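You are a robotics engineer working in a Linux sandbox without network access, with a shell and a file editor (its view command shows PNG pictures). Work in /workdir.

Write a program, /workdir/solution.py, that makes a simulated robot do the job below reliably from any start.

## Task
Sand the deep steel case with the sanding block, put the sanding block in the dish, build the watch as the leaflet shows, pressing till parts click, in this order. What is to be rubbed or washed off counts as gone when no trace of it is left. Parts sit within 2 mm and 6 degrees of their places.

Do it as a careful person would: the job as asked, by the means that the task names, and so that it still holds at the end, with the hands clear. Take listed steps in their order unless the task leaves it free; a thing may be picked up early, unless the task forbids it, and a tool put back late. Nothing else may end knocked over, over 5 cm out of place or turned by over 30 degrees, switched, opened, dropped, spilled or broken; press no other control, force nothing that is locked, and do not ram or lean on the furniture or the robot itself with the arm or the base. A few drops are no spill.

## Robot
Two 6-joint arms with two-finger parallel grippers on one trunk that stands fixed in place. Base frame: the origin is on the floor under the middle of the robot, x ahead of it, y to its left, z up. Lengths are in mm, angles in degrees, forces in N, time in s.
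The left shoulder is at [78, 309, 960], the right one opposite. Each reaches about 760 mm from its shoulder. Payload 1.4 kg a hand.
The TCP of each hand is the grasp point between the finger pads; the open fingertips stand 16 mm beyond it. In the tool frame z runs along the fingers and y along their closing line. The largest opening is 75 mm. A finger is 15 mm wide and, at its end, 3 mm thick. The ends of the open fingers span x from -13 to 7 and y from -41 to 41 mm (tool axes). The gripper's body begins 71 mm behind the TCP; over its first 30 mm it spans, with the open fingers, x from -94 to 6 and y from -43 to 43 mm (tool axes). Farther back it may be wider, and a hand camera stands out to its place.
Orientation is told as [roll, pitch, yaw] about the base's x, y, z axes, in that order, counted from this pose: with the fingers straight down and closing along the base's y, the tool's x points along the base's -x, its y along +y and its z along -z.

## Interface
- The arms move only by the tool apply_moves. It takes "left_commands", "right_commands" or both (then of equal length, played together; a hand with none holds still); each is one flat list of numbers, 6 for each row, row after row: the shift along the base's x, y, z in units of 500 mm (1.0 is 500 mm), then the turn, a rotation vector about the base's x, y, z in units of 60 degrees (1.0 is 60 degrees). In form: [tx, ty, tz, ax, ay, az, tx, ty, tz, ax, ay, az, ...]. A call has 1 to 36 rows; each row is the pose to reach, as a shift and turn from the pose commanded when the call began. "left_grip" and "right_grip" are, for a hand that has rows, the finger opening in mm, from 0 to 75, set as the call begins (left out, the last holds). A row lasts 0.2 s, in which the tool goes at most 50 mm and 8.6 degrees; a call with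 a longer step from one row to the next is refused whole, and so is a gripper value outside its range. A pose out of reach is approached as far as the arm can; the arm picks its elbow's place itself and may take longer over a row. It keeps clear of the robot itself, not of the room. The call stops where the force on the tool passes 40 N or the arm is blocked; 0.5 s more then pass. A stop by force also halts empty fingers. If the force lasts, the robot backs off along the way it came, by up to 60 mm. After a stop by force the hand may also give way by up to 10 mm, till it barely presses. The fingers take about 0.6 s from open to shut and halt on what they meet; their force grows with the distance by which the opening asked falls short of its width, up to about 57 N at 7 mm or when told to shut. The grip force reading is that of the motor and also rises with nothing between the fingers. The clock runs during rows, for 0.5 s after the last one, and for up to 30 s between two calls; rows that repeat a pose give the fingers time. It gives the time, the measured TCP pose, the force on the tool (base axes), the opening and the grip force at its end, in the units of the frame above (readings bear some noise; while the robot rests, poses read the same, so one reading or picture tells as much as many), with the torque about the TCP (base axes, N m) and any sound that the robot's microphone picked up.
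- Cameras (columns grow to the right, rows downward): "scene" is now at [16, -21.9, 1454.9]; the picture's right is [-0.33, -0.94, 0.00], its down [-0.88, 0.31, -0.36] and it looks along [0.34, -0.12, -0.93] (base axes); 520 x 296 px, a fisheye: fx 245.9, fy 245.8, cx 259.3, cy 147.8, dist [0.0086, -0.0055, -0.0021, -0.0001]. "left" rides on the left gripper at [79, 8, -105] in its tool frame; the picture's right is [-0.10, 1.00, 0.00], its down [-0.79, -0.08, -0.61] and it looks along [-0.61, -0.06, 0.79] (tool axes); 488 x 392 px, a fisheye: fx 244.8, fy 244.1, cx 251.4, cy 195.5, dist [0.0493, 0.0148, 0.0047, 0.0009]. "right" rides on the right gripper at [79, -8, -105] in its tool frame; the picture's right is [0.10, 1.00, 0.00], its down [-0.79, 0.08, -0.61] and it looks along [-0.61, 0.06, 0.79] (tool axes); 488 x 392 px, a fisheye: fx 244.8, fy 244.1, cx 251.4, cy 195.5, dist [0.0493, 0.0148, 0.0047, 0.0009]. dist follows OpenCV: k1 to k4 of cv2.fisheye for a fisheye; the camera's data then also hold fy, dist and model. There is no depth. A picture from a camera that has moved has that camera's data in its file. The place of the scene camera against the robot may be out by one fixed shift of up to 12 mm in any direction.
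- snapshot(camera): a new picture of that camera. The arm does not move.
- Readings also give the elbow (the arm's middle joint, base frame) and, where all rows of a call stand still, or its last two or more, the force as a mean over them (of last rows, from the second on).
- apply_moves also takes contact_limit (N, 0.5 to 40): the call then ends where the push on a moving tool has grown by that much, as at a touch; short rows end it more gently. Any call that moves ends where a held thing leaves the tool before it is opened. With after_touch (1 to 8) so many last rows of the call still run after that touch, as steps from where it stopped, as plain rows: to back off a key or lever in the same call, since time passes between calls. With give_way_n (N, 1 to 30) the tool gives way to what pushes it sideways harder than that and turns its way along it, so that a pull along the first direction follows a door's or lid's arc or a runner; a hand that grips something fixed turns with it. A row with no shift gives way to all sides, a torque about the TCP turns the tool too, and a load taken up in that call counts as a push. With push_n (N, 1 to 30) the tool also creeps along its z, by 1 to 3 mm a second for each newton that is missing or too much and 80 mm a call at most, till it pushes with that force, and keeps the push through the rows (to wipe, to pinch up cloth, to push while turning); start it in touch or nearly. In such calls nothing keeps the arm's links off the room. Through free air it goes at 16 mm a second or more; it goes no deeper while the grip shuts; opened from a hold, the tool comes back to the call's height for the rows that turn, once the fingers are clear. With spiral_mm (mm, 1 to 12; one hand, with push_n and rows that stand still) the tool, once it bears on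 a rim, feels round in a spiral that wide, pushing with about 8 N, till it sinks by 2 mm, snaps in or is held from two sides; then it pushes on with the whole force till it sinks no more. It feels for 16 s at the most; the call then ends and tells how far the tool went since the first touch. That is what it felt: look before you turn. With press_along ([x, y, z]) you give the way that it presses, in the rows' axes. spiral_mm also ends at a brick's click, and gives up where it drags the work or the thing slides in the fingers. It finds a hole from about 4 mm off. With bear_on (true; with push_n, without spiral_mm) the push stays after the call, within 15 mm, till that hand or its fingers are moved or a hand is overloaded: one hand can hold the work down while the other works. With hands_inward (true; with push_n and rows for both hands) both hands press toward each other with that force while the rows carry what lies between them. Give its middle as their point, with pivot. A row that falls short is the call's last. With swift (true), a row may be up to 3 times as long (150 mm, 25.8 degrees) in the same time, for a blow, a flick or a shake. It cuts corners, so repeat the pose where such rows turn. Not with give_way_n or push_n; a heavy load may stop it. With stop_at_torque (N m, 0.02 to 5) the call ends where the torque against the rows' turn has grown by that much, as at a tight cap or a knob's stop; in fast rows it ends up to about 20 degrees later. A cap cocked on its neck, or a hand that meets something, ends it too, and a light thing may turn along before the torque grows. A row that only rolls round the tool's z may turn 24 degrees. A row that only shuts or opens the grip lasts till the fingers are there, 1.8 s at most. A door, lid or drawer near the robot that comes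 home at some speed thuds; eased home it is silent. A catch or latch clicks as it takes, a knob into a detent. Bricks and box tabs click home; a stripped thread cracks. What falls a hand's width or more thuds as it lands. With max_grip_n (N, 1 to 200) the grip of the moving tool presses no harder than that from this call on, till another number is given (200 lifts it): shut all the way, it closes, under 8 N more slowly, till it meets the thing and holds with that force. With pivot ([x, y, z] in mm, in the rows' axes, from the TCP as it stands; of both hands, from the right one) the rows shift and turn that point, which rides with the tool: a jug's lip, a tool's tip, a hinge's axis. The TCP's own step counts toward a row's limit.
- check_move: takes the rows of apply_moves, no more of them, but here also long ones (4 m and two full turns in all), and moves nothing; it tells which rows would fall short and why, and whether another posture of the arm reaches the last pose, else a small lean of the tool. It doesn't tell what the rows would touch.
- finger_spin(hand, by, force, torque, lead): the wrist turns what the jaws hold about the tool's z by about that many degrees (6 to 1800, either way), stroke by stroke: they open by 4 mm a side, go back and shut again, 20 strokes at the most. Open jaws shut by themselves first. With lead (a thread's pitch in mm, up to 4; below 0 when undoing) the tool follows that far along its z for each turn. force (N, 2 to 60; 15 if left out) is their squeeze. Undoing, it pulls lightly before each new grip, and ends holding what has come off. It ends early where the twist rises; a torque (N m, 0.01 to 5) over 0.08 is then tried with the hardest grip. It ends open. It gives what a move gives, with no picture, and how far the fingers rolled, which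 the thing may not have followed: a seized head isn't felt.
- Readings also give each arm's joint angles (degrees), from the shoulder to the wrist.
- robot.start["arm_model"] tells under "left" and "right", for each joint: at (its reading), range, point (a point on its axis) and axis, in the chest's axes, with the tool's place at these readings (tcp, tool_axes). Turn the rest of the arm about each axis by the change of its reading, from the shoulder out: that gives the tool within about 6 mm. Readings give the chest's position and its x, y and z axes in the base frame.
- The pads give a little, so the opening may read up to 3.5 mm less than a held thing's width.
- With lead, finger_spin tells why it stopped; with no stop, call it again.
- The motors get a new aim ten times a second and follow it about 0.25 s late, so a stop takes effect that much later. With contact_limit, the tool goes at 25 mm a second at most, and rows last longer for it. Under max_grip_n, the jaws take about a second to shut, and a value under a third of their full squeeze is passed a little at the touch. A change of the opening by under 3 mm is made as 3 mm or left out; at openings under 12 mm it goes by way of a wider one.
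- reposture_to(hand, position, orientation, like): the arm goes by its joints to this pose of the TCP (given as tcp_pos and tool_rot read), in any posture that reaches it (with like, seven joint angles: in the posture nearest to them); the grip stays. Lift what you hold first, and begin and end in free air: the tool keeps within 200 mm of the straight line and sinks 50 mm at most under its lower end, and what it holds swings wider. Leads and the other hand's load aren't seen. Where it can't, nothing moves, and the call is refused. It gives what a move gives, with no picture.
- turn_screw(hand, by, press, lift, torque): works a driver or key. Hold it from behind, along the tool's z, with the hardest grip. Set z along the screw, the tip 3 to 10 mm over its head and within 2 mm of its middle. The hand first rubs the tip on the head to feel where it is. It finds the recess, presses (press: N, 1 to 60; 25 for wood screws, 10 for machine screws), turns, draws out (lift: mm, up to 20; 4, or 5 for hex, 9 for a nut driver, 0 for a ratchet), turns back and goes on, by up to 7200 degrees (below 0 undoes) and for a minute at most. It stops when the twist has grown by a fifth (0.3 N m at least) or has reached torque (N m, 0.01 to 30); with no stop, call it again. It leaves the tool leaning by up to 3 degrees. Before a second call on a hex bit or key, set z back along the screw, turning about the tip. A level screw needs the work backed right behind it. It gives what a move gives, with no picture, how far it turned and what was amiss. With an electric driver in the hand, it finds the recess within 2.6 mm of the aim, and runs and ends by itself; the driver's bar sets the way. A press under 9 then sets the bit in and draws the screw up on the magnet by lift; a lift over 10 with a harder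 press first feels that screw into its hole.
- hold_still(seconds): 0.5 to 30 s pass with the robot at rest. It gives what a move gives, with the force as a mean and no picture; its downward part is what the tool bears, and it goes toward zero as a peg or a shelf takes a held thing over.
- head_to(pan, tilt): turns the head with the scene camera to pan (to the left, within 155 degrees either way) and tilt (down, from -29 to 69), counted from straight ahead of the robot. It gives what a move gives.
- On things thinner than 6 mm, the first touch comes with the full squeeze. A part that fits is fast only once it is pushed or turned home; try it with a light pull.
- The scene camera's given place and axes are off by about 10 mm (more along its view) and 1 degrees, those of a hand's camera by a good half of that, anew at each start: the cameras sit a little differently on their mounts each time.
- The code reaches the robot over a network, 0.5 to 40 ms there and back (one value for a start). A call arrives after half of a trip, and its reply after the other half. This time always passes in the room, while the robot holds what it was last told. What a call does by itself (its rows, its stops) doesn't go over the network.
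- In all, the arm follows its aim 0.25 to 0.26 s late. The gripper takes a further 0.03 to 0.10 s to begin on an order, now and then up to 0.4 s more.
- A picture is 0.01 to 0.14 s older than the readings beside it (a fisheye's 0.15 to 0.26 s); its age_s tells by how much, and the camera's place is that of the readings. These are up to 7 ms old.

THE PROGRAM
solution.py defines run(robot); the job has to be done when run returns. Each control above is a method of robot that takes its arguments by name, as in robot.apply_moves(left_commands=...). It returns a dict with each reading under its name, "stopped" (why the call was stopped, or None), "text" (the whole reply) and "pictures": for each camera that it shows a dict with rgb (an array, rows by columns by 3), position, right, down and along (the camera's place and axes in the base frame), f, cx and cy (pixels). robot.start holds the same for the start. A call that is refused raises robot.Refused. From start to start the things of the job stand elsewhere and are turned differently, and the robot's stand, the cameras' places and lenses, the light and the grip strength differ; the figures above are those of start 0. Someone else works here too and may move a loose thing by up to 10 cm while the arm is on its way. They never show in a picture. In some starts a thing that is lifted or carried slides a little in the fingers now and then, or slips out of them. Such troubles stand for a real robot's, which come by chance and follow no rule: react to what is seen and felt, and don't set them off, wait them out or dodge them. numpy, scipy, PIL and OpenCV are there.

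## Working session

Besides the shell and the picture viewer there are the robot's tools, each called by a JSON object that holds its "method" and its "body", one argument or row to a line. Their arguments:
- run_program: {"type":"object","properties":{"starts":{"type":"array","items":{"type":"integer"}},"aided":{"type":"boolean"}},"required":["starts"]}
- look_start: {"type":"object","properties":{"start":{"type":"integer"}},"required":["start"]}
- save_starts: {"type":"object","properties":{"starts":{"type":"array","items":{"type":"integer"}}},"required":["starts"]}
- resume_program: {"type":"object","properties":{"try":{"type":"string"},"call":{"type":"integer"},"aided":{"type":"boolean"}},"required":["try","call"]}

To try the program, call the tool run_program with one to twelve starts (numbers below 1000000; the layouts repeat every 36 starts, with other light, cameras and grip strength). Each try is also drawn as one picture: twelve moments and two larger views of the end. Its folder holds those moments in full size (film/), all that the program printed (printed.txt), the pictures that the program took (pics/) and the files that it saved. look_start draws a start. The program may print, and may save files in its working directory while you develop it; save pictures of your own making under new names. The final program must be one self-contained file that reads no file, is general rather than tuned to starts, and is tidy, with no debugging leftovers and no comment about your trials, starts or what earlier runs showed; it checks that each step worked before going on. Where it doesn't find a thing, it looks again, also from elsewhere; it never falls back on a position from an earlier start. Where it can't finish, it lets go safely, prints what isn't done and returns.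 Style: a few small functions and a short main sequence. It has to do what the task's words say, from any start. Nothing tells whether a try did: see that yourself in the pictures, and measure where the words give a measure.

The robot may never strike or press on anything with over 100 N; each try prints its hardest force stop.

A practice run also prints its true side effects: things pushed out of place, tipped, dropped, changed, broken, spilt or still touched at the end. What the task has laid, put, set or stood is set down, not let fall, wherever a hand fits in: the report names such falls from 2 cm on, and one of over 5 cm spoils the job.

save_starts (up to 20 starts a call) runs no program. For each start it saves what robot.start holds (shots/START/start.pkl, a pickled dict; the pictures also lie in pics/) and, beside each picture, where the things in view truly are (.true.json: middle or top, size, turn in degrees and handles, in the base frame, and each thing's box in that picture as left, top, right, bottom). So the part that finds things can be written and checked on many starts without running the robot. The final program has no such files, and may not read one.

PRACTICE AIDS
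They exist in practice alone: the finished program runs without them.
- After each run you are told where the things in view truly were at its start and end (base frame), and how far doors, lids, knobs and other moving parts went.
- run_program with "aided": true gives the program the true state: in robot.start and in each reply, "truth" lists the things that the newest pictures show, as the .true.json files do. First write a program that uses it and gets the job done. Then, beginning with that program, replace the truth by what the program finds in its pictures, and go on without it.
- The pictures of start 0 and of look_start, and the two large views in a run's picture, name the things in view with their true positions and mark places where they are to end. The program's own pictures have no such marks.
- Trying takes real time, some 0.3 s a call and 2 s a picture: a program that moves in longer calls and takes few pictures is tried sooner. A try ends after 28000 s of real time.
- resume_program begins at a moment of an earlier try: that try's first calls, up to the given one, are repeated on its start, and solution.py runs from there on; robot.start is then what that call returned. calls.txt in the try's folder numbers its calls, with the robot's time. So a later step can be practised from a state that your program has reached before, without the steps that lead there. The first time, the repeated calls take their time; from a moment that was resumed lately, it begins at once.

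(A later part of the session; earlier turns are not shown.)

{"method": "run_program", "body": {
  "starts": [342,1026,1062,357,1041,365,1013,369,1017,338,1022],
  "aided": true
}}

```text
start 342: the program ran to its end; ended at 374 s after 156 calls; force stops 0; side effects: ww buckle is still touched; picture: runs/075_start342/film.png
truly, at the start (base frame, mm): sanding block middle [348.0, -130.0, 751.0], turned -142.0 degrees; deep steel case middle [472.0, -50.0, 768.0], turned -90.0 degrees; dish top [480.0, -275.0, 744.0], turned -90.0 degrees; movement ring middle [397.0, 113.0, 759.0], turned -114.0 degrees; dial movement middle [370.0, 49.0, 760.0], turned 176.0 degrees; domed watch glass middle [346.0, 136.0, 759.0], turned -114.0 degrees; fluted bezel middle [318.0, 72.0, 760.0], turned -114.0 degrees; buckle strap middle [303.0, -244.0, 742.0], turned 73.0 degrees; tail strap middle [371.0, -293.0, 759.0], turned -107.0 degrees; watch parts board middle [358.0, 93.0, 749.0], turned -114.0 degrees; strap rest middle [349.0, -288.0, 748.0], turned -107.0 degrees; dish middle [480.0, -275.0, 747.0], turned -90.0 degrees; watch leaflet middle [671.0, -88.0, 873.0], turned -89.0 degrees; red tin middle [390.0, -495.0, 752.0], turned -80.0 degrees
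truly, at the end (base frame, mm): sanding block middle [348.0, -130.0, 751.0], turned -142.0 degrees; deep steel case middle [472.0, -50.0, 768.0], turned -90.0 degrees; dish top [480.0, -275.0, 744.0], turned -90.0 degrees; movement ring middle [397.0, 113.0, 759.0], turned -114.0 degrees; dial movement middle [370.0, 49.0, 760.0], turned 176.0 degrees; fluted bezel middle [318.0, 72.0, 760.0], turned -114.0 degrees; buckle strap middle [287.0, -229.0, 757.0], turned 73.0 degrees; tail strap middle [371.0, -294.0, 759.0], turned -107.0 degrees; strap rest middle [349.0, -288.0, 748.0], turned -107.0 degrees; dish middle [480.0, -275.0, 747.0], turned -90.0 degrees; red tin middle [390.0, -495.0, 752.0], turned -80.0 degrees; watch parts board middle [358.0, 93.0, 749.0], turned -114.0 degrees; strap carton middle [510.0, -500.0, 749.0], turned -6.0 degrees; watch leaflet middle [671.0, -88.0, 873.0], turned -89.0 degrees; parcel box left side middle [462.0, -592.0, 741.0], turned to 0.0 degrees (shut 90.0, open 0.0)
truly, parts that move: parcel box left front ear turns from 90 (shut) to 0 (open) degrees: -0 at the start, -0 to -0 on the way, -0 at the end; parcel box left side turns from 90 (shut) to 0 (open) degrees: 0 at the start, 0 to 0 on the way, 0 at the end; parcel box inner wall turns from 90 (shut) to 0 (open) degrees: 0 at the start, 0 to 0 on the way, 0 at the end; parcel box left back ear turns from 90 (shut) to 0 (open) degrees: 0 at the start, 0 to 0 on the way, 0 at the end; parcel box front wall turns from 90 (shut) to 0 (open) degrees: -0 at the start, -0 to -0 on the way, -0 at the end
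the fingers missed the buckle strap

start 1026: the program ran to its end; ended at 396 s after 185 calls; force stops 0; side effects: ww buckle is still touched; picture: runs/075_start1026/film.png
truly, at the start (base frame, mm): sanding block middle [348.0, -130.0, 751.0], turned -142.0 degrees; deep steel case middle [472.0, -50.0, 768.0], turned -90.0 degrees; dish top [480.0, -275.0, 744.0], turned -90.0 degrees; movement ring middle [398.0, 113.0, 759.0], turned -114.0 degrees; dial movement middle [370.0, 49.0, 760.0], turned 176.0 degrees; domed watch glass middle [346.0, 136.0, 759.0], turned -114.0 degrees; fluted bezel middle [318.0, 72.0, 760.0], turned -114.0 degrees; buckle strap middle [303.0, -244.0, 742.0], turned 73.0 degrees; tail strap middle [370.0, -294.0, 759.0], turned -107.0 degrees; watch parts board middle [358.0, 92.0, 749.0], turned -114.0 degrees; strap rest middle [349.0, -288.0, 748.0], turned -107.0 degrees; dish middle [480.0, -275.0, 747.0], turned -90.0 degrees; red tin middle [390.0, -495.0, 752.0], turned -80.0 degrees; watch leaflet middle [671.0, -88.0, 873.0], turned -89.0 degrees; strap carton middle [510.0, -500.0, 749.0], turned -6.0 degrees; parcel box left front ear middle [368.0, -592.0, 741.0], turned to -0.0 degrees (shut 90.0, open 0.0)
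truly, at the end (base frame, mm): sanding block middle [348.0, -130.0, 751.0], turned -142.0 degrees; deep steel case middle [472.0, -50.0, 768.0], turned -90.0 degrees; dish top [480.0, -275.0, 744.0], turned -90.0 degrees; dial movement middle [370.0, 49.0, 760.0], turned 176.0 degrees; fluted bezel middle [318.0, 72.0, 760.0], turned -114.0 degrees; buckle strap middle [297.0, -214.0, 755.0], turned 65.0 degrees; tail strap middle [374.0, -298.0, 759.0], turned -109.0 degrees; strap rest middle [354.0, -293.0, 748.0], turned -111.0 degrees; dish middle [480.0, -275.0, 747.0], turned -90.0 degrees; red tin middle [390.0, -495.0, 752.0], turned -80.0 degrees; watch parts board middle [358.0, 92.0, 749.0], turned -114.0 degrees; strap carton middle [510.0, -500.0, 749.0], turned -6.0 degrees; watch leaflet middle [671.0, -88.0, 873.0], turned -89.0 degrees; parcel box left side middle [461.0, -592.0, 741.0], turned to 0.0 degrees (shut 90.0, open 0.0)
truly, parts that move: parcel box left front ear turns from 90 (shut) to 0 (open) degrees: -0 at the start, -0 to -0 on the way, -0 at the end; parcel box left side turns from 90 (shut) to 0 (open) degrees: 0 at the start, 0 to 0 on the way, 0 at the end; parcel box inner wall turns from 90 (shut) to 0 (open) degrees: 0 at the start, 0 to 0 on the way, 0 at the end; parcel box left back ear turns from 90 (shut) to 0 (open) degrees: 0 at the start, 0 to 0 on the way, 0 at the end; parcel box wall top turns from 90 (shut) to 0 (open) degrees: -0 at the start, -0 to -0 on the way, -0 at the end
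the fingers missed the buckle strap

start 1062: the program ran to its end; ended at 515 s after 173 calls; force stops 0; side effects: ww buckle is still touched; picture: runs/075_start1062/film.png
truly, at the start (base frame, mm): sanding block middle [348.0, -130.0, 751.0], turned -142.0 degrees; deep steel case middle [472.0, -50.0, 768.0], turned -90.0 degrees; dish top [480.0, -275.0, 744.0], turned -90.0 degrees; movement ring middle [398.0, 113.0, 759.0], turned -114.0 degrees; dial movement middle [370.0, 49.0, 760.0], turned 176.0 degrees; domed watch glass middle [346.0, 136.0, 759.0], turned -114.0 degrees; fluted bezel middle [318.0, 72.0, 760.0], turned -114.0 degrees; buckle strap middle [303.0, -244.0, 742.0], turned 73.0 degrees; tail strap middle [370.0, -294.0, 759.0], turned -107.0 degrees; watch parts board middle [358.0, 92.0, 749.0], turned -114.0 degrees; strap rest middle [349.0, -288.0, 748.0], turned -107.0 degrees; dish middle [480.0, -275.0, 747.0], turned -90.0 degrees; watch leaflet middle [671.0, -88.0, 873.0], turned -89.0 degrees
truly, at the end (base frame, mm): sanding block middle [348.0, -130.0, 751.0], turned -142.0 degrees; deep steel case middle [472.0, -50.0, 768.0], turned -90.0 degrees; dish top [480.0, -275.0, 744.0], turned -90.0 degrees; dial movement middle [370.0, 49.0, 760.0], turned 176.0 degrees; fluted bezel middle [318.0, 72.0, 760.0], turned -114.0 degrees; buckle strap middle [290.0, -230.0, 756.0], turned 73.0 degrees; tail strap middle [370.0, -294.0, 759.0], turned -107.0 degrees; strap rest middle [349.0, -288.0, 748.0], turned -107.0 degrees; dish middle [480.0, -275.0, 747.0], turned -90.0 degrees; red tin middle [390.0, -495.0, 752.0], turned -80.0 degrees; watch parts board middle [358.0, 92.0, 749.0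], turned -114.0 degrees; strap carton middle [510.0, -500.0, 749.0], turned -6.0 degrees; parcel box left front ear middle [368.0, -592.0, 741.0], turned to -0.0 degrees (shut 90.0, open 0.0); watch leaflet middle [671.0, -88.0, 873.0], turned -89.0 degrees; parcel box left side middle [461.0, -592.0, 741.0], turned to 0.0 degrees (shut 90.0, open 0.0)
truly, parts that move: parcel box left front ear turns from 90 (shut) to 0 (open) degrees: -0 at the start, -0 to -0 on the way, -0 at the end; parcel box left side turns from 90 (shut) to 0 (open) degrees: 0 at the start, 0 to 0 on the way, 0 at the end; parcel box inner wall turns from 90 (shut) to 0 (open) degrees: 0 at the start, 0 to 0 on the way, 0 at the end; parcel box left back ear turns from 90 (shut) to 0 (open) degrees: 0 at the start, 0 to 0 on the way, 0 at the end; parcel box wall top turns from 90 (shut) to 0 (open) degrees: -0 at the start, -0 to -0 on the way, -0 at the end; parcel box front wall turns from 90 (shut) to 0 (open) degrees: -0 at the start, -0 to -0 on the way, -0 at the end
the buckle strap does not stay where it was seen

start 357: the program ran to its end; ended at 792 s after 410 calls; force stops 0; side effects: ww buckle is still touched; picture: runs/075_start357/film.png
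truly, at the start (base frame, mm): sanding block middle [287.0, -17.0, 751.0], turned 163.0 degrees; deep steel case middle [422.0, 50.0, 768.0], turned -90.0 degrees; dish top [430.0, -175.0, 744.0], turned -90.0 degrees; movement ring middle [357.0, 224.0, 759.0], turned -94.0 degrees; dial movement middle [352.0, 155.0, 760.0], turned -164.0 degrees; domed watch glass middle [302.0, 228.0, 759.0], turned -94.0 degrees; fluted bezel middle [297.0, 159.0, 760.0], turned -94.0 degrees; buckle strap middle [381.0, -145.0, 749.0], turned 90.0 degrees; tail strap middle [312.0, -162.0, 759.0], turned -95.0 degrees; watch parts board middle [327.0, 191.0, 749.0], turned -94.0 degrees; strap rest middle [290.0, -162.0, 748.0], turned -95.0 degrees; dish middle [430.0, -175.0, 747.0], turned -90.0 degrees; watch leaflet middle [620.0, -96.0, 873.0], turned -96.0 degrees; red tin middle [340.0, -395.0, 752.0], turned -80.0 degrees; strap carton middle [460.0, -400.0, 749.0], turned -6.0 degrees
truly, at the end (base frame, mm): sanding block middle [287.0, -17.0, 751.0], turned 163.0 degrees; deep steel case middle [422.0, 50.0, 768.0], turned -90.0 degrees; dish top [433.0, -175.0, 744.0], turned -91.0 degrees; movement ring middle [357.0, 224.0, 759.0], turned -94.0 degrees; dial movement middle [352.0, 155.0, 760.0], turned -164.0 degrees; fluted bezel middle [297.0, 159.0, 760.0], turned -94.0 degrees; buckle strap middle [380.0, -152.0, 754.0], turned 86.0 degrees; tail strap middle [312.0, -162.0, 759.0], turned -95.0 degrees; dish middle [433.0, -175.0, 747.0], turned -91.0 degrees; strap rest middle [290.0, -162.0, 748.0], turned -95.0 degrees; watch leaflet middle [620.0, -96.0, 873.0], turned -96.0 degrees; red tin middle [340.0, -395.0, 752.0], turned -80.0 degrees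; watch parts board middle [327.0, 191.0, 749.0], turned -94.0 degrees; parcel box left lid wing middle [590.0, -502.0, 741.0], turned to 0.0 degrees (shut 90.0, open 0.0)
truly, parts that move: parcel box left front ear turns from 90 (shut) to 0 (open) degrees: -0 at the start, -0 to -0 on the way, -0 at the end; parcel box left side turns from 90 (shut) to 0 (open) degrees: 0 at the start, 0 to 0 on the way, 0 at the end; parcel box inner wall turns from 90 (shut) to 0 (open) degrees: 0 at the start, 0 to 0 on the way, 0 at the end; parcel box wall top turns from 90 (shut) to 0 (open) degrees: -0 at the start, -0 to -0 on the way, -0 at the end; parcel box front wall turns from 90 (shut) to 0 (open) degrees: -0 at the start, -0 to -0 on the way, -0 at the end; parcel box left back ear turns from 90 (shut) to 0 (open) degrees: 0 at the start, 0 to 0 on the way, 0 at the end; parcel box left lid wing turns from 90 (shut) to 0 (open) degrees: 0 at the start, 0 to 0 on the way, 0 at the end
the fingers missed the buckle strap
the fingers missed the buckle strap
the fingers missed the buckle strap

start 1041: the program ran to its end; ended at 407 s after 196 calls; force stops 0; side effects: ww buckle is still touched; picture: runs/075_start1041/film.png
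truly, at the start (base frame, mm): sanding block middle [287.0, -17.0, 751.0], turned 163.0 degrees; deep steel case middle [422.0, 50.0, 768.0], turned -90.0 degrees; dish top [430.0, -175.0, 744.0], turned -90.0 degrees; movement ring middle [357.0, 224.0, 759.0], turned -94.0 degrees; dial movement middle [352.0, 154.0, 760.0], turned -164.0 degrees; domed watch glass middle [302.0, 228.0, 759.0], turned -94.0 degrees; fluted bezel middle [297.0, 158.0, 760.0], turned -94.0 degrees; buckle strap middle [381.0, -145.0, 749.0], turned 90.0 degrees; tail strap middle [312.0, -162.0, 759.0], turned -95.0 degrees; watch parts board middle [327.0, 191.0, 749.0], turned -94.0 degrees; strap rest middle [290.0, -162.0, 748.0], turned -95.0 degrees; dish middle [430.0, -175.0, 747.0], turned -90.0 degrees; watch leaflet middle [620.0, -96.0, 873.0], turned -96.0 degrees; red tin middle [340.0, -395.0, 752.0], turned -80.0 degrees; strap carton middle [460.0, -400.0, 749.0], turned -6.0 degrees
truly, at the end (base frame, mm): sanding block middle [287.0, -17.0, 751.0], turned 163.0 degrees; deep steel case middle [422.0, 50.0, 768.0], turned -90.0 degrees; dish top [431.0, -175.0, 744.0], turned -90.0 degrees; movement ring middle [357.0, 224.0, 759.0], turned -94.0 degrees; dial movement middle [352.0, 154.0, 760.0], turned -164.0 degrees; fluted bezel middle [297.0, 158.0, 760.0], turned -94.0 degrees; buckle strap middle [379.0, -150.0, 756.0], turned 87.0 degrees; tail strap middle [312.0, -162.0, 759.0], turned -95.0 degrees; dish middle [431.0, -175.0, 747.0], turned -90.0 degrees; strap rest middle [290.0, -162.0, 748.0], turned -95.0 degrees; watch leaflet middle [620.0, -96.0, 873.0], turned -96.0 degrees; strap carton middle [460.0, -400.0, 749.0], turned -6.0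 degrees; watch parts board middle [327.0, 191.0, 749.0], turned -94.0 degrees
truly, parts that move: parcel box left front ear turns from 90 (shut) to 0 (open) degrees: -0 at the start, -0 to -0 on the way, -0 at the end; parcel box left side turns from 90 (shut) to 0 (open) degrees: 0 at the start, 0 to 0 on the way, 0 at the end; parcel box inner wall turns from 90 (shut) to 0 (open) degrees: 0 at the start, 0 to 0 on the way, 0 at the end; parcel box wall top turns from 90 (shut) to 0 (open) degrees: -0 at the start, -0 to -0 on the way, -0 at the end; parcel box front wall turns from 90 (shut) to 0 (open) degrees: -0 at the start, -0 to -0 on the way, -0 at the end; parcel box left back ear turns from 90 (shut) to 0 (open) degrees: 0 at the start, 0 to 0 on the way, 0 at the end
the fingers missed the buckle strap

start 365: the program ran to its end; ended at 336 s after 165 calls; force stops 0; side effects: ww buckle is still touched; picture: runs/075_start365/film.png
truly, at the start (base frame, mm): sanding block middle [347.0, -32.0, 751.0], turned -97.0 degrees; deep steel case middle [422.0, -50.0, 768.0], turned -90.0 degrees; dish top [420.0, -249.0, 744.0], turned 4.0 degrees; movement ring middle [406.0, 166.0, 759.0], turned -76.0 degrees; dial movement middle [423.0, 98.0, 760.0], turned -146.0 degrees; domed watch glass middle [352.0, 153.0, 759.0], turned -76.0 degrees; fluted bezel middle [369.0, 85.0, 760.0], turned -76.0 degrees; buckle strap middle [247.0, -89.0, 742.0], turned 179.0 degrees; tail strap middle [312.0, -166.0, 759.0], turned -94.0 degrees; strap rest middle [290.0, -166.0, 748.0], turned -94.0 degrees; dish middle [420.0, -249.0, 747.0], turned 4.0 degrees; watch leaflet middle [643.0, -121.0, 873.0], turned -80.0 degrees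; red tin middle [340.0, -495.0, 752.0], turned -80.0 degrees; strap carton middle [460.0, -500.0, 749.0], turned -6.0 degrees; watch parts board middle [387.0, 125.0, 749.0], turned -76.0 degrees
truly, at the end (base frame, mm): sanding block middle [347.0, -32.0, 751.0], turned -97.0 degrees; deep steel case middle [422.0, -50.0, 768.0], turned -90.0 degrees; dish top [420.0, -249.0, 744.0], turned 4.0 degrees; movement ring middle [406.0, 166.0, 759.0], turned -76.0 degrees; dial movement middle [423.0, 98.0, 760.0], turned -146.0 degrees; domed watch glass middle [352.0, 153.0, 759.0], turned -76.0 degrees; fluted bezel middle [369.0, 85.0, 760.0], turned -76.0 degrees; buckle strap middle [269.0, -53.0, 754.0], turned 174.0 degrees; tail strap middle [312.0, -169.0, 759.0], turned -93.0 degrees; strap rest middle [290.0, -171.0, 748.0], turned -93.0 degrees; watch parts board middle [387.0, 125.0, 749.0], turned -76.0 degrees; dish middle [420.0, -249.0, 747.0], turned 4.0 degrees; watch leaflet middle [643.0, -121.0, 873.0], turned -80.0 degrees; red tin middle [340.0, -495.0, 752.0], turned -80.0 degrees
truly, parts that move: parcel box left front ear turns from 90 (shut) to 0 (open) degrees: -0 at the start, -0 to -0 on the way, -0 at the end; parcel box left side turns from 90 (shut) to 0 (open) degrees: 0 at the start, 0 to 0 on the way, 0 at the end; parcel box left back ear turns from 90 (shut) to 0 (open) degrees: 0 at the start, 0 to 0 on the way, 0 at the end; parcel box inner wall turns from 90 (shut) to 0 (open) degrees: 0 at the start, 0 to 0 on the way, 0 at the end
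the left arm was stopped on its way

start 1013: the program ran to its end; ended at 498 s after 183 calls; force stops 0; side effects: ww buckle is still touched; picture: runs/075_start1013/film.png
truly, at the start (base frame, mm): sanding block middle [347.0, -32.0, 751.0], turned -97.0 degrees; deep steel case middle [422.0, -50.0, 768.0], turned -90.0 degrees; dish top [420.0, -249.0, 744.0], turned 4.0 degrees; movement ring middle [406.0, 166.0, 759.0], turned -76.0 degrees; dial movement middle [423.0, 98.0, 760.0], turned -146.0 degrees; domed watch glass middle [352.0, 153.0, 759.0], turned -76.0 degrees; fluted bezel middle [369.0, 85.0, 760.0], turned -76.0 degrees; buckle strap middle [247.0, -89.0, 742.0], turned 179.0 degrees; tail strap middle [312.0, -166.0, 759.0], turned -94.0 degrees; strap rest middle [290.0, -166.0, 748.0], turned -94.0 degrees; watch parts board middle [387.0, 126.0, 749.0], turned -76.0 degrees; dish middle [420.0, -249.0, 747.0], turned 4.0 degrees; watch leaflet middle [643.0, -120.0, 873.0], turned -80.0 degrees; red tin middle [340.0, -495.0, 752.0], turned -80.0 degrees
truly, at the end (base frame, mm): sanding block middle [347.0, -32.0, 751.0], turned -97.0 degrees; deep steel case middle [422.0, -50.0, 768.0], turned -90.0 degrees; dish top [420.0, -249.0, 744.0], turned 4.0 degrees; movement ring middle [406.0, 166.0, 759.0], turned -76.0 degrees; dial movement middle [423.0, 98.0, 760.0], turned -146.0 degrees; domed watch glass middle [352.0, 153.0, 759.0], turned -76.0 degrees; fluted bezel middle [369.0, 85.0, 760.0], turned -76.0 degrees; buckle strap middle [251.0, 8.0, 753.0], turned -158.0 degrees; tail strap middle [312.0, -166.0, 759.0], turned -94.0 degrees; watch parts board middle [387.0, 126.0, 749.0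], turned -76.0 degrees; strap rest middle [290.0, -166.0, 748.0], turned -94.0 degrees; red tin middle [340.0, -495.0, 752.0], turned -80.0 degrees; parcel box left front ear middle [319.0, -592.0, 741.0], turned to -0.0 degrees (shut 90.0, open 0.0); strap carton middle [460.0, -500.0, 749.0], turned -6.0 degrees; dish middle [420.0, -249.0, 747.0], turned 4.0 degrees; parcel box left side middle [412.0, -592.0, 741.0], turned to 0.0 degrees (shut 90.0, open 0.0)
truly, parts that move: parcel box left front ear turns from 90 (shut) to 0 (open) degrees: -0 at the start, -0 to -0 on the way, -0 at the end; parcel box left side turns from 90 (shut) to 0 (open) degrees: 0 at the start, 0 to 0 on the way, 0 at the end; parcel box left back ear turns from 90 (shut) to 0 (open) degrees: 0 at the start, 0 to 0 on the way, 0 at the end
the right arm was stopped on its way

start 369: the program ran to its end; ended at 370 s after 149 calls; force stops 0; side effects: ww buckle is still touched; picture: runs/075_start369/film.png
truly, at the start (base frame, mm): sanding block middle [366.0, 153.0, 751.0], turned -59.0 degrees; deep steel case middle [472.0, 50.0, 768.0], turned -90.0 degrees; dish top [480.0, -175.0, 744.0], turned -90.0 degrees; movement ring middle [398.0, 317.0, 759.0], turned -75.0 degrees; dial movement middle [416.0, 250.0, 760.0], turned -145.0 degrees; domed watch glass middle [344.0, 303.0, 759.0], turned -75.0 degrees; fluted bezel middle [363.0, 235.0, 760.0], turned -75.0 degrees; buckle strap middle [427.0, -199.0, 742.0], turned 97.0 degrees; tail strap middle [362.0, -67.0, 759.0], turned -111.0 degrees; strap rest middle [341.0, -60.0, 748.0], turned -111.0 degrees; watch parts board middle [380.0, 276.0, 749.0], turned -75.0 degrees;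 dish middle [480.0, -175.0, 747.0], turned -90.0 degrees; watch leaflet middle [663.0, -36.0, 873.0], turned -94.0 degrees; red tin middle [390.0, -395.0, 752.0], turned -80.0 degrees
truly, at the end (base frame, mm): sanding block middle [366.0, 153.0, 751.0], turned -59.0 degrees; deep steel case middle [472.0, 50.0, 768.0], turned -90.0 degrees; dish top [489.0, -167.0, 744.0], turned -85.0 degrees; movement ring middle [398.0, 317.0, 759.0], turned -75.0 degrees; dial movement middle [416.0, 250.0, 760.0], turned -145.0 degrees; domed watch glass middle [344.0, 303.0, 759.0], turned -75.0 degrees; fluted bezel middle [363.0, 235.0, 760.0], turned -75.0 degrees; buckle strap middle [410.0, -205.0, 754.0], turned 114.0 degrees; tail strap middle [362.0, -67.0, 759.0], turned -111.0 degrees; dish middle [489.0, -167.0, 747.0], turned -85.0 degrees; strap rest middle [341.0, -60.0, 748.0], turned -111.0 degrees; red tin middle [390.0, -395.0, 752.0], turned -80.0 degrees; strap carton middle [510.0, -400.0, 749.0], turned -6.0 degrees; watch parts board middle [380.0, 276.0, 749.0], turned -75.0 degrees; parcel box left front ear middle [369.0, -492.0, 741.0], turned to -0.0 degrees (shut 90.0, open 0.0); parcel box left side middle [461.0, -492.0, 741.0], turned to 0.0 degrees (shut 90.0, open 0.0)
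truly, parts that move: parcel box left front ear turns from 90 (shut) to 0 (open) degrees: -0 at the start, -0 to -0 on the way, -0 at the end; parcel box left side turns from 90 (shut) to 0 (open) degrees: 0 at the start, 0 to 0 on the way, 0 at the end; parcel box inner wall turns from 90 (shut) to 0 (open) degrees: 0 at the start, 0 to 0 on the way, 0 at the end; parcel box wall top turns from 90 (shut) to 0 (open) degrees: -0 at the start, -0 to -0 on the way, -0 at the end; parcel box front wall turns from 90 (shut) to 0 (open) degrees: -0 at the start, -0 to -0 on the way, -0 at the end
the fingers missed the buckle strap

start 1017: the program ran to its end; ended at 412 s after 173 calls; force stops 0; side effects: ww buckle is still touched; picture: runs/075_start1017/film.png
truly, at the start (base frame, mm): sanding block middle [366.0, 153.0, 751.0], turned -59.0 degrees; deep steel case middle [472.0, 50.0, 768.0], turned -90.0 degrees; dish top [480.0, -175.0, 744.0], turned -90.0 degrees; movement ring middle [398.0, 317.0, 759.0], turned -75.0 degrees; dial movement middle [416.0, 250.0, 760.0], turned -145.0 degrees; domed watch glass middle [344.0, 303.0, 759.0], turned -75.0 degrees; fluted bezel middle [363.0, 235.0, 760.0], turned -75.0 degrees; buckle strap middle [427.0, -199.0, 742.0], turned 97.0 degrees; tail strap middle [362.0, -67.0, 759.0], turned -111.0 degrees; strap rest middle [341.0, -60.0, 748.0], turned -111.0 degrees; dish middle [480.0, -175.0, 747.0], turned -90.0 degrees; watch parts board middle [380.0, 276.0, 749.0], turned -75.0 degrees; watch leaflet middle [663.0, -36.0, 873.0], turned -94.0 degrees; red tin middle [390.0, -395.0, 752.0], turned -80.0 degrees; strap carton middle [510.0, -400.0, 749.0], turned -6.0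 degrees
truly, at the end (base frame, mm): sanding block middle [366.0, 153.0, 751.0], turned -59.0 degrees; deep steel case middle [472.0, 50.0, 768.0], turned -90.0 degrees; dish top [480.0, -174.0, 744.0], turned -91.0 degrees; movement ring middle [398.0, 317.0, 759.0], turned -75.0 degrees; dial movement middle [416.0, 250.0, 760.0], turned -145.0 degrees; domed watch glass middle [344.0, 303.0, 759.0], turned -75.0 degrees; fluted bezel middle [363.0, 235.0, 760.0], turned -75.0 degrees; buckle strap middle [408.0, -194.0, 754.0], turned 96.0 degrees; tail strap middle [362.0, -67.0, 759.0], turned -111.0 degrees; dish middle [480.0, -174.0, 747.0], turned -91.0 degrees; strap rest middle [341.0, -60.0, 748.0], turned -111.0 degrees; red tin middle [390.0, -395.0, 752.0], turned -80.0 degrees; strap carton middle [510.0, -400.0, 749.0], turned -6.0 degrees; watch parts board middle [380.0, 276.0, 749.0], turned -75.0 degrees; watch leaflet middle [663.0, -36.0, 873.0], turned -94.0 degrees; parcel box left front ear middle [369.0, -492.0, 741.0], turned to -0.0 degrees (shut 90.0, open 0.0)
truly, parts that move: parcel box left front ear turns from 90 (shut) to 0 (open) degrees: -0 at the start, -0 to -0 on the way, -0 at the end; parcel box left side turns from 90 (shut) to 0 (open) degrees: 0 at the start, 0 to 0 on the way, 0 at the end; parcel box inner wall turns from 90 (shut) to 0 (open) degrees: 0 at the start, 0 to 0 on the way, 0 at the end; parcel box wall top turns from 90 (shut) to 0 (open) degrees: -0 at the start, -0 to -0 on the way, -0 at the end; parcel box front wall turns from 90 (shut) to 0 (open) degrees: -0 at the start, -0 to -0 on the way, -0 at the end
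the fingers missed the buckle strap

start 338: the program ran to its end; ended at 337 s after 154 calls; force stops 0; side effects: ww buckle is still touched; picture: runs/075_start338/film.png
truly, at the start (base frame, mm): sanding block middle [344.0, -4.0, 751.0], turned -68.0 degrees; deep steel case middle [472.0, 0.0, 768.0], turned -90.0 degrees; dish top [480.0, -225.0, 744.0], turned -90.0 degrees; movement ring middle [378.0, 211.0, 759.0], turned -90.0 degrees; dial movement middle [378.0, 141.0, 760.0], turned -160.0 degrees; domed watch glass middle [322.0, 211.0, 759.0], turned -90.0 degrees; fluted bezel middle [322.0, 141.0, 760.0], turned -90.0 degrees; buckle strap middle [435.0, -121.0, 748.0], turned -50.0 degrees; tail strap middle [366.0, -199.0, 759.0], turned -83.0 degrees; strap rest middle [344.0, -203.0, 748.0], turned -83.0 degrees; watch parts board middle [350.0, 176.0, 749.0], turned -90.0 degrees; dish middle [480.0, -225.0, 747.0], turned -90.0 degrees; red tin middle [390.0, -445.0, 752.0], turned -80.0 degrees; watch leaflet middle [688.0, -94.0, 873.0], turned -83.0 degrees; strap carton middle [510.0, -450.0, 749.0], turned -6.0 degrees
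truly, at the end (base frame, mm): sanding block middle [344.0, -4.0, 751.0], turned -68.0 degrees; deep steel case middle [472.0, 0.0, 768.0], turned -90.0 degrees; dish top [480.0, -225.0, 744.0], turned -90.0 degrees; movement ring middle [378.0, 211.0, 759.0], turned -90.0 degrees; dial movement middle [378.0, 141.0, 760.0], turned -160.0 degrees; domed watch glass middle [322.0, 211.0, 759.0], turned -90.0 degrees; fluted bezel middle [322.0, 141.0, 760.0], turned -90.0 degrees; buckle strap middle [428.0, -111.0, 756.0], turned -50.0 degrees; tail strap middle [366.0, -199.0, 759.0], turned -83.0 degrees; dish middle [480.0, -225.0, 747.0], turned -90.0 degrees; strap rest middle [344.0, -203.0, 748.0], turned -83.0 degrees; red tin middle [390.0, -445.0, 752.0], turned -80.0 degrees; watch leaflet middle [688.0, -94.0, 873.0], turned -83.0 degrees; parcel box left front ear middle [369.0, -542.0, 741.0], turned to -0.0 degrees (shut 90.0, open 0.0); watch parts board middle [350.0, 176.0, 749.0], turned -90.0 degrees; parcel box left side middle [462.0, -542.0, 741.0], turned to 0.0 degrees (shut 90.0, open 0.0)
truly, parts that move: parcel box left front ear turns from 90 (shut) to 0 (open) degrees: -0 at the start, -0 to -0 on the way, -0 at the end; parcel box left side turns from 90 (shut) to 0 (open) degrees: 0 at the start, 0 to 0 on the way, 0 at the end; parcel box inner wall turns from 90 (shut) to 0 (open) degrees: 0 at the start, 0 to 0 on the way, 0 at the end; parcel box wall top turns from 90 (shut) to 0 (open) degrees: -0 at the start, -0 to -0 on the way, -0 at the end; parcel box left back ear turns from 90 (shut) to 0 (open) degrees: 0 at the start, 0 to 0 on the way, 0 at the end
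the fingers missed the buckle strap

start 1022: the program ran to its end; ended at 425 s after 182 calls; force stops 0; side effects: ww buckle is still touched; picture: runs/075_start1022/film.png
truly, at the start (base frame, mm): sanding block middle [344.0, -4.0, 751.0], turned -68.0 degrees; deep steel case middle [472.0, 0.0, 768.0], turned -90.0 degrees; dish top [480.0, -225.0, 744.0], turned -90.0 degrees; movement ring middle [378.0, 211.0, 759.0], turned -90.0 degrees; dial movement middle [378.0, 141.0, 760.0], turned -160.0 degrees; domed watch glass middle [322.0, 211.0, 759.0], turned -90.0 degrees; fluted bezel middle [322.0, 141.0, 760.0], turned -90.0 degrees; buckle strap middle [435.0, -121.0, 748.0], turned -50.0 degrees; tail strap middle [366.0, -199.0, 759.0], turned -83.0 degrees; watch parts board middle [350.0, 176.0, 749.0], turned -90.0 degrees; strap rest middle [344.0, -203.0, 748.0], turned -83.0 degrees; dish middle [480.0, -225.0, 747.0], turned -90.0 degrees; red tin middle [390.0, -445.0, 752.0], turned -80.0 degrees; watch leaflet middle [688.0, -94.0, 873.0], turned -83.0 degrees; strap carton middle [510.0, -450.0, 749.0], turned -6.0 degrees
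truly, at the end (base frame, mm): sanding block middle [344.0, -4.0, 751.0], turned -68.0 degrees; deep steel case middle [472.0, 0.0, 768.0], turned -90.0 degrees; dish top [480.0, -225.0, 744.0], turned -90.0 degrees; movement ring middle [378.0, 211.0, 759.0], turned -90.0 degrees; dial movement middle [378.0, 141.0, 760.0], turned -160.0 degrees; domed watch glass middle [322.0, 211.0, 759.0], turned -90.0 degrees; fluted bezel middle [322.0, 141.0, 760.0], turned -90.0 degrees; buckle strap middle [421.0, -112.0, 758.0], turned -51.0 degrees; tail strap middle [366.0, -199.0, 759.0], turned -83.0 degrees; strap rest middle [344.0, -203.0, 748.0], turned -83.0 degrees; dish middle [480.0, -225.0, 747.0], turned -90.0 degrees; red tin middle [390.0, -445.0, 752.0], turned -80.0 degrees; parcel box left front ear middle [369.0, -542.0, 741.0], turned to -0.0 degrees (shut 90.0, open 0.0); watch leaflet middle [688.0, -94.0, 873.0], turned -83.0 degrees; watch parts board middle [350.0, 176.0, 749.0], turned -90.0 degrees; parcel box left side middle [462.0, -542.0, 741.0], turned to 0.0 degrees (shut 90.0, open 0.0)
truly, parts that move: parcel box left front ear turns from 90 (shut) to 0 (open) degrees: -0 at the start, -0 to -0 on the way, -0 at the end; parcel box left side turns from 90 (shut) to 0 (open) degrees: 0 at the start, 0 to 0 on the way, 0 at the end; parcel box inner wall turns from 90 (shut) to 0 (open) degrees: 0 at the start, 0 to 0 on the way, 0 at the end; parcel box wall top turns from 90 (shut) to 0 (open) degrees: -0 at the start, -0 to -0 on the way, -0 at the end
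the fingers missed the buckle strap
```

```bash
cd /workdir && for s in 357 1013 365; do echo == $s; grep -E 'slide_clear|drag|detect buckle strap any|grip 0|PRINT|TEXT|route' runs/075_start$s/log.txt | sed 's/  */ /g' | cut -c1-190 | awk '/drag/{n++; last=$0; next} {if(last){print last; last=""}; print}' | head -36; done
```

```text
== 357
 109.7 detect buckle strap any ok #7 0.76 q 0.83 next [0.62] (-37.4 -153.2 8.5 y-91.5 t43.3) T[-39 -195 -2..19 y90 t44] E[0.3 -1.0 -0.6 -1.5d]
 109.7 route buckle strap left tool (-48.2 -184.5 22.5 y-91.5 t43.3) lean 2 goal 0 cpu 0.5
 166.5 detect buckle strap any ok #8 0.69 q 0.87 next [0.08] (-35.8 -153.9 10.8 y-90.9 t42.6) T[-39 -195 -2..19 y90 t44] E[1.4 -1.6 2.9 -0.9d]
 166.5 route buckle strap left tool (-48.8 -208.6 23.9 y-90.9 t42.6) lean 2 goal 0 cpu 0.4
 174.8 detect buckle strap any ok #9 0.75 q 0.90 next [0.5] (-36.2 -153.1 12.7 y-91.1 t44.8) T[-39 -195 -2..19 y90 t44] E[1.1 -0.8 4.4 -1.1d]
 174.8 route buckle strap left tool (-49.4 -208.0 24.9 y-91.1 t44.8) lean 2 goal 0 cpu 0.5
 235.4 grip 0 -> 0.0 drift [0.1 -1.3 -0.5]
 267.2 detect buckle strap any ok #14 0.73 q 0.82 next [0.57] (-36.0 -153.8 9.5 y-91.6 t50.2) T[-37 -195 -1..19 y90 t47] E[-0.3 -1.6 0.4 -1.6d]
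 267.2 > slide_clear buckle strap @118
 327.9 drag [-20.6 -4.6 -6.7] [1.1, 0.4, -0.2]
 337.1 detect buckle strap any ok #19 0.58 q 0.69 next [0.42] (-37.7 -152.9 8.3 y-90.6 t45.8) T[-38 -195 -2..18 y89 t42] E[-1.2 -0.7 1.1 0.4d]
 337.1 PRINT the fingers missed the buckle strap
 337.1 route buckle strap left tool (-49.3 -191.8 22.4 y-90.6 t45.8) lean 2 goal 0 cpu 0.5
 373.6 detect buckle strap any ok #20 0.76 q 0.87 next [0.27] (-34.9 -153.1 10.2 y-90.7 t42.4) T[-38 -195 -2..18 y89 t42] E[0.9 -0.7 3.8 0.3d]
 373.6 route buckle strap left tool (-48.1 -199.5 24.1 y-90.7 t42.5) lean 2 goal 0 cpu 0.5
 425.4 grip 0 -> 0.0 drift [2.1 -2 1]
 455.3 detect buckle strap any ok #24 0.73 q 0.41 next [0.65] (-34.8 -152.8 6.7 y-90.7 t42.5) T[-37 -195 -2..19 y89 t44] E[-0.0 -0.5 -0.7 0.3d]
 455.3 > slide_clear buckle strap @226
 532.0 drag [-27.3 -13.1 -8.6] [0.3, 0.6, -0.3]
 541.9 detect buckle strap any ok #30 0.57 q 0.72 next [0.48] (-35.6 -153.4 8.4 y-90.5 t56.4) T[-37 -194 -2..19 y89 t43] E[-1.8 -2.0 1.1 0.5d]
 541.9 PRINT the fingers missed the buckle strap
 541.9 route buckle strap left tool (-50.5 -223.4 22.9 y-91.0 t42.5) lean 2 goal 0 cpu 8.6
 583.8 detect buckle strap any ok #31 0.78 q 0.53 next [0.36] (-34.0 -152.8 11.3 y-91.4 t43.1) T[-37 -194 -2..19 y89 t43] E[0.7 -1.5 3.4 -0.4d]
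 583.8 route buckle strap left tool (-47.3 -191.3 24.5 y-91.4 t43.1) lean 2 goal 0 cpu 0.4
 593.5 detect buckle strap any ok #32 0.74 q 0.90 next [0.55] (-32.8 -151.8 11.2 y-91.3 t44.8) T[-37 -194 -2..19 y89 t43] E[2.1 -0.5 3.1 -0.3d]
 593.5 route buckle strap left tool (-46.3 -190.5 23.9 y-91.3 t44.8) lean 2 goal 0 cpu 0.4
 640.0 grip 0 -> 0.0 drift [2.1 -0.4 1.5]
 672.4 detect buckle strap any ok #36 0.77 q 0.89 next [0.6] (-34.0 -151.5 11.0 y-93.0 t46.2) T[-35 -194 -2..19 y89 t44] E[-0.8 -0.3 1.3 -2.0d]
 672.4 > slide_clear buckle strap @346
 715.9 drag [-19.3 -13.2 -7.6] [-1.4, 0.4, -1.1]
 724.1 detect buckle strap any ok #40 0.79 q 0.60 next [0.63] (-36.9 -152.5 -0.2 y-92.9 t0.2) T[-39 -194 0..4 y87 t0] E[-0.2 -1.2 -0.2 0.1d]
 724.1 PRINT the fingers missed the buckle strap
 724.1 route buckle strap right tool (-37.6 -165.4 19.1 y87.1 t8.0) lean 8 goal (-70.2 -30.0 0.0 y150.0 t0.0) cpu 9.1
 748.7 detect buckle strap any ok #41 0.79 q 0.40 next [0.59] (-36.4 -152.0 -1.1 y-92.9 t0.4) T[-39 -194 0..4 y87 t0] E[0.2 -0.6 -0.8 0.1d]
 748.7 route buckle strap right tool (-37.1 -164.8 18.2 y87.1 t7.7) lean 8 goal (-70.2 -30.0 0.0 y150.0 t0.0) cpu 8.4
 789.5 grip 0 -> 20.5 drift [1.1 0 -0.3]
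== 1013
 107.5 detect buckle strap any ok #3 0.70 q 0.75 next [0.46] (-217.1 -37.8 0.2 y-1.0 t0.1) T[-173 -39 0..4 y179 t0] E[-1.6 0.5 0.2 0.0d]
 107.5 route buckle strap right tool (-185.9 -36.4 19.4 y-1.0 t16.1) lean -15 goal 0 cpu 13.6
 146.2 detect buckle strap any ok #8 0.65 q 0.70 next [0.48] (-219.2 -36.6 3.5 y-1.3 t9.1) T[-173 -39 0..4 y179 t0] E[-3.7 2.0 4.6 -0.3d]
 146.2 route buckle strap left tool (-150.3 -34.9 23.7 y178.7 t9.0) lean 2 goal 0 cpu 0.5
 178.6 detect buckle strap any ok #9 0.51 q 0.74 next [0] (-218.6 -36.6 -0.5 y-0.8 t0.6) T[-173 -39 0..4 y179 t0] E[-3.1 1.8 -0.1 0.2d]
 178.6 route buckle strap right tool (-187.5 -35.2 19.1 y-0.9 t15.6) lean -15 goal 0 cpu 13.9
 223.9 detect buckle strap any ok #10 0.69 q 0.75 next [0.52] (-219.3 -35.7 3.2 y0.1 t8.1) T[-173 -39 0..4 y179 t0] E[-4.0 2.8 4.9 1.1d]
 223.9 route buckle strap left tool (-151.2 -36.7 25.1 y179.8 t6.0) lean 8 goal 0 cpu 0.5
 258.4 detect buckle strap any ok #11 0.42 q 0.64 next [0] (-219.7 -36.7 -0.4 y-0.9 t0.4) T[-173 -39 0..4 y179 t0] E[-4.2 1.7 -0.1 0.1d]
 258.4 route buckle strap right tool (-188.5 -35.3 19.1 y-0.9 t15.7) lean -15 goal 0 cpu 13.9
 304.4 detect buckle strap any ok #12 0.68 q 0.75 next [0.54] (-219.4 -36.1 3.5 y0.2 t7.2) T[-173 -39 0..4 y179 t0] E[-4.0 2.7 4.9 1.2d]
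 304.4 route buckle strap left tool (-151.1 -36.6 25.1 y-180.0 t6.1) lean 8 goal 0 cpu 0.4
 337.9 detect buckle strap any ok #13 0.41 q 0.60 next [0] (-219.1 -36.6 -0.4 y-1.0 t0.5) T[-173 -39 0..4 y179 t0] E[-3.6 1.6 -0.0 -0.0d]
 355.8 detect buckle strap any ok #14 0.49 q 0.65 next [0.42] (-217.5 -37.6 0.0 y-0.9 t0.1) T[-173 -39 0..4 y179 t0] E[-2.0 0.7 0.0 0.1d]
 355.8 > slide_clear buckle strap @111
 417.8 drag [1.9 -0 1.1] [-2.2, -2.1, 0.9]
 424.6 TEXT ["stopped in row 12 (right hand): the arm was blocked (arm near the robot's body); the commanded pose is now the measured one"] [0.0, -0.6, 0.3] width 74.8
 424.6 ! slide_clear Trouble('the right arm was stopped on its way')
 424.6 PRINT the right arm was stopped on its way
 424.6 route buckle strap right tool (-184.5 -36.8 19.4 y-0.8 t16.1) lean -15 goal 0 cpu 13.0
 446.1 detect buckle strap any ok #18 0.77 q 0.85 next [0.54] (-211.4 37.1 0.9 y23.6 t0.2) T[-172 55 0..4 y-156 t0] E[-0.5 -0.8 1.1 -0.4d]
 446.1 route buckle strap left tool (-146.9 65.3 20.7 y-156.4 t13.8) lean 14 goal 0 cpu 0.5
 476.0 detect buckle strap any ok #19 0.45 q 0.67 next [0.11] (-213.6 39.7 -0.5 y23.4 t0.3) T[-172 55 0..4 y-156 t0] E[-2.6 1.6 -0.2 -0.6d]
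 476.0 route buckle strap left tool (-149.1 67.5 19.5 y-156.6 t13.7) lean 14 goal 0 cpu 0.5
 495.0 grip 0 -> 23.8 drift [1.6 -1.8 0]
== 365
 112.3 detect buckle strap any ok #3 0.82 q 0.90 next [0.56] (-217.5 -37.4 0.5 y-0.7 t0.3) T[-173 -39 0..4 y179 t0] E[-2.0 1.0 0.7 0.3d]
 112.3 route buckle strap right tool (-147.5 -34.1 19.1 y-0.8 t15.3) lean -6 goal 0 cpu 13.8
 151.2 detect buckle strap any ok #8 0.83 q 0.91 next [0.62] (-216.5 -36.9 2.2 y-0.7 t2.4) T[-173 -39 0..4 y179 t0] E[-1.0 1.5 2.5 0.3d]
 151.2 route buckle strap right tool (-146.5 -34.3 21.1 y-0.7 t12.9) lean -6 goal 0 cpu 0.5
 191.0 grip 0 -> 0.0 drift [1.9 4.1 -1.5]
 201.7 detect buckle strap any ok #12 0.66 q 0.73 next [0.49] (-218.0 -34.4 0.2 y-8.5 t0.2) T[-176 -42 0..4 y172 t0] E[0.0 1.3 0.1 -0.5d]
 201.7 > slide_clear buckle strap @90
 266.3 drag [24 42.5 0.2] [1.3, -2.4, 1.4]
 274.3 TEXT ["stopped in row 18 (left hand): the arm was blocked (arm near the robot's body); the commanded pose is now the measured one"] [-0.7, 0.9, -0.5] width 75.0
 274.3 ! slide_clear Trouble('the left arm was stopped on its way')
 274.3 PRINT the left arm was stopped on its way
 274.3 route buckle strap right tool (-150.3 -41.3 20.6 y-7.7 t15.3) lean -6 goal 0 cpu 0.5
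 305.9 detect buckle strap any ok #16 0.87 q 0.93 next [0.4] (-196.3 5.8 1.5 y-8.4 t0.3) T[-154 -1 0..4 y172 t0] E[-0.2 0.6 1.7 -0.4d]
 305.9 route buckle strap right tool (-134.4 -3.3 20.4 y-8.4 t2.3) lean 2 goal 0 cpu 0.5
 313.7 detect buckle strap any ok #17 0.83 q 0.89 next [0.38] (-195.5 6.0 1.0 y-8.2 t0.1) T[-154 -1 0..4 y172 t0] E[0.5 0.9 0.9 -0.2d]
 313.7 route buckle strap right tool (-133.5 -3.0 19.5 y-8.2 t1.9) lean 2 goal 0 cpu 0.5
 333.3 grip 0 -> 23.6 drift [1.5 1.6 -0.6]
```

```bash
cd /workdir && ./lg 75 1013 '> slide_clear' 32 | cut -c1-170; ./lg 75 365 '> slide_clear' 28 | cut -c1-170
```

```text
 355.8 > slide_clear buckle strap @111
 360.6 regain [0.2 -0.2 0.1] 4.8
 389.3 look #15 right (-180.9 -39 47.9 y89.9 t13.1) holder 0.92 shift [0.8 -3.2 -0.3]
 395.2 arrive [-0.5 0.6 0.8] F [-0.2, 0.8, 0.9]
 396.3 detect buckle strap NO #16 0.04 q 0.07 next [] (-214.5 -42.7 -0.2 y1.3 t0.1) T[-172 55 0..4 y-156 t0] E[0 -96.7 -0.2 -22.7d]
 396.3 look #16 right (-181.9 -34.4 14.3 y89.9 t13.9) holder 0.89 shift [0 -0.2 0]
 402.2 arrive [-0.2 0.3 0.4] F [-0.3, 0.0, 0.2]
 403.3 detect buckle strap NO #17 0.05 q 0.11 next [] (-214.4 -42.7 0.1 y1.5 t0.0) T[-172 55 0..4 y-156 t0] E[0 -96.6 0.1 -22.5d]
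 403.3 look #17 right (-181.5 -34.5 8 y90 t13.9) holder 0.90 shift [0.1 0 0.1]
 409.2 drag [0.7 -0.1 0.2] [-0.8, -1.1, 4.5]
 410.2 drag [1.8 -0.4 0.6] [-1.9, -1.4, 1.6]
 411.2 drag [1.5 -0.2 0.3] [-2.1, -3.6, 5.5]
 412.1 drag [2 -0.2 0.1] [-2.5, -3.8, 6.6]
 413.1 drag [2.5 -0.1 0.1] [-2.8, -2.4, 6.3]
 414 drag [2.8 0 0.1] [-3.0, -3.7, 7.7]
 415 drag [3.1 -0.1 0.1] [-4.2, -3.2, 8.9]
 415.9 drag [3.6 -0.2 0.1] [-4.2, -4.0, 7.7]
 416.9 drag [3.9 -0.1 -0] [-4.1, -5.2, 8.6]
 417.8 drag [1.9 0 1.1] [-2.2, -2.1, 0.9]
 419.6 > search buckle strap @148
 424.6 TEXT ["stopped in row 12 (right hand): the arm was blocked (arm near the robot's body); the commanded pose is now the measured one"] [0.0, -0.6, 0.3] width 74.8
 424.6 ! search Trouble('the right arm was stopped on its way')
 424.6 ! slide_clear Trouble('the right arm was stopped on its way')
 424.6 ! take Trouble('the right arm was stopped on its way')
 424.6 ! clear_dish Trouble('the right arm was stopped on its way')
 424.6 PRINT the right arm was stopped on its way
 424.6 > clear_dish @151
 424.6 > take buckle strap 0 [] @151
 424.6 route buckle strap right tool (-184.5 -36.8 19.4 y-0.8 t16.1) lean -15 goal 0 cpu 13.0
 438.3 regain [0 -0.2 0] 13.7
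 446.1 look #18 right (-188.8 -37.4 47.7 y-0.6 t15.8) holder 0.00 shift [-0.2 0.2 0.2]
 446.1 detect buckle strap any ok #18 0.77 q 0.85 next [0.54] (-211.4 37.1 0.9 y23.6 t0.2) T[-172 55 0..4 y-156 t0] E[-0.5 -0.8 1.1 -0.4d]
 201.7 > slide_clear buckle strap @90
 206.3 regain [0.1 -0.1 0] 4.6
 234.5 look #13 left (-181.6 -42.3 49.2 y-89.7 t8.0) holder 0.98 shift [0.4 0.5 0.1]
 240.8 arrive [-0.3 0.8 -0.7] F [-1.6, 3.5, 2.5]
 242 detect buckle strap ok #14 0.46 q 0.77 next [] (-220.1 -35.6 1.7 y-7.8 t1.0) T[-176 -42 0..4 y172 t0] E[-2 0.6 2.2 0.2d]
 242 look #14 left (-182.5 -42.2 12.5 y-90.1 t7.9) holder 0.88 shift [0.1 0 0.3]
 248.2 arrive [0.2 -0.4 1.7] F [0.7, -1.0, 1.4]
 249.3 detect buckle strap ok #15 0.47 q 0.81 next [] (-220.2 -36.3 1.8 y-7.6 t0.5) T[-176 -42 0..4 y172 t0] E[-2.1 0.1 2.1 0.4d]
 249.3 look #15 left (-182 -43.3 8.6 y-89.8 t8.2) holder 0.85 shift [0 0 0]
 255.2 drag [0.7 0.8 0.1] [0.9, -2.0, 3.7]
 256.2 drag [1.8 3.5 -0.1] [-0.9, -0.1, 2.1]
 257.1 drag [2.9 5.5 0.2] [3.2, -7.1, 2.6]
 258.1 drag [5 9.6 -0.1] [-0.2, -1.6, 2.9]
 259 drag [7.5 13.6 -0.1] [0.9, -3.4, 3.6]
 259.9 drag [10.2 18.7 -0.2] [-0.1, -2.5, 4.3]
 260.9 drag [12.8 23.4 -0.2] [0.0, -2.3, 4.0]
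 261.8 drag [15 27.4 -0.1] [0.2, -2.5, 3.8]
 262.8 drag [17.3 31.2 -0.5] [0.3, -2.4, 4.5]
 263.7 drag [20.2 36.7 -0.3] [0.9, -3.6, 3.8]
 264.6 drag [21.8 39.6 -0.4] [0.0, -3.0, 3.6]
 265.6 drag [24.3 43.7 -0.5] [0.3, -2.7, 3.6]
 266.3 drag [24 42.5 0.2] [1.3, -2.4, 1.4]
 268.1 > search buckle strap @130
 274.3 TEXT ["stopped in row 18 (left hand): the arm was blocked (arm near the robot's body); the commanded pose is now the measured one"] [-0.7, 0.9, -0.5] width 75.0
 274.3 ! search Trouble('the left arm was stopped on its way')
 274.3 ! slide_clear Trouble('the left arm was stopped on its way')
 274.3 ! take Trouble('the left arm was stopped on its way')
 274.3 ! clear_dish Trouble('the left arm was stopped on its way')
```

```bash
cd /workdir && cat runs/07[0-2]_start*/printed.txt | sed 's/left/ARM/; s/right/ARM/' | sort | uniq -c | sort -rn | head -20; grep -l "robot's body" runs/0[5-7]*_start*/log.txt | head -30; sed -n 1,60p src/10_geometry.py
```

```text
     18 the fingers missed the buckle strap
     15 no hold on the sanding block serves
      5 the ARM arm does not get to its place
      3 the tail strap did not click
      2 the movement ring slipped out
      2 the bezel slipped out
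      1 the sanding block does not stay where it was seen
      1 the fingers missed the dial
      1 the dial slipped out
      1 the ARM arm lost its way on the rim
      1 the ARM arm can't reach
      1 12 tries have failed; not done: putting the block in the dish, fitting the ring, fitting the dial, fitting the glass, fitting the bezel, fitting the buckle strap, fitting the tail strap, making sure that the block is still in the dish, squaring the watch in its holder
runs/052_start293/log.txt
runs/073_start365/log.txt
runs/074_start342/log.txt
runs/075_start1013/log.txt
runs/075_start365/log.txt
"""Sands the watch case, puts the sanding block in the dish and builds the watch."""
from contextlib import suppress
from functools import cached_property
from itertools import cycle, islice, product
from typing import NamedTuple

import cv2
import numpy as np
from numpy.linalg import inv, norm
from scipy.ndimage import gaussian_filter, gaussian_filter1d
from scipy.optimize import linprog
from scipy.signal import fftconvolve
from scipy.spatial.transform import Rotation

# ------------------------------------------------------------------ frames (4x4; mm and degrees)

UP = np.array([0.0, 0.0, 1.0])
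FINGERS_DOWN = np.diag([-1.0, 1.0, -1.0])
TABLE = 740.0  # the level that each arm's readings are tied to when it looks at the holder


class Trouble(Exception):
    """A step did not work this time."""


class Defeat(Exception):
    """A step can't be done."""


def frame(rot=np.eye(3), pos=(0, 0, 0)):
    pose = np.eye(4)
    pose[:3, :3], pose[:3, 3] = rot, pos
    return pose


def turn(vector):
    return Rotation.from_rotvec(vector, degrees=True).as_matrix()


def turn_of(pose):
    return Rotation.from_matrix(pose[..., :3, :3]).as_rotvec(degrees=True)


def at(x=0.0, y=0.0, z=0.0, yaw=0.0):
    return frame(turn([0, 0, yaw]), (x, y, z))


def turns(place, step=30):
    return np.array([place @ at(yaw=yaw) for yaw in range(0, 360, step)])


def yaw_of(pose):
    """Taken from the y axis, so that a tool's yaw does not depend on its lean."""
    return np.degrees(np.arctan2(-pose[..., 0, 1], pose[..., 1, 1]))


def tilt_of(pose):
    return np.degrees(np.arccos(np.clip(pose[2, 2], -1, 1)))
```

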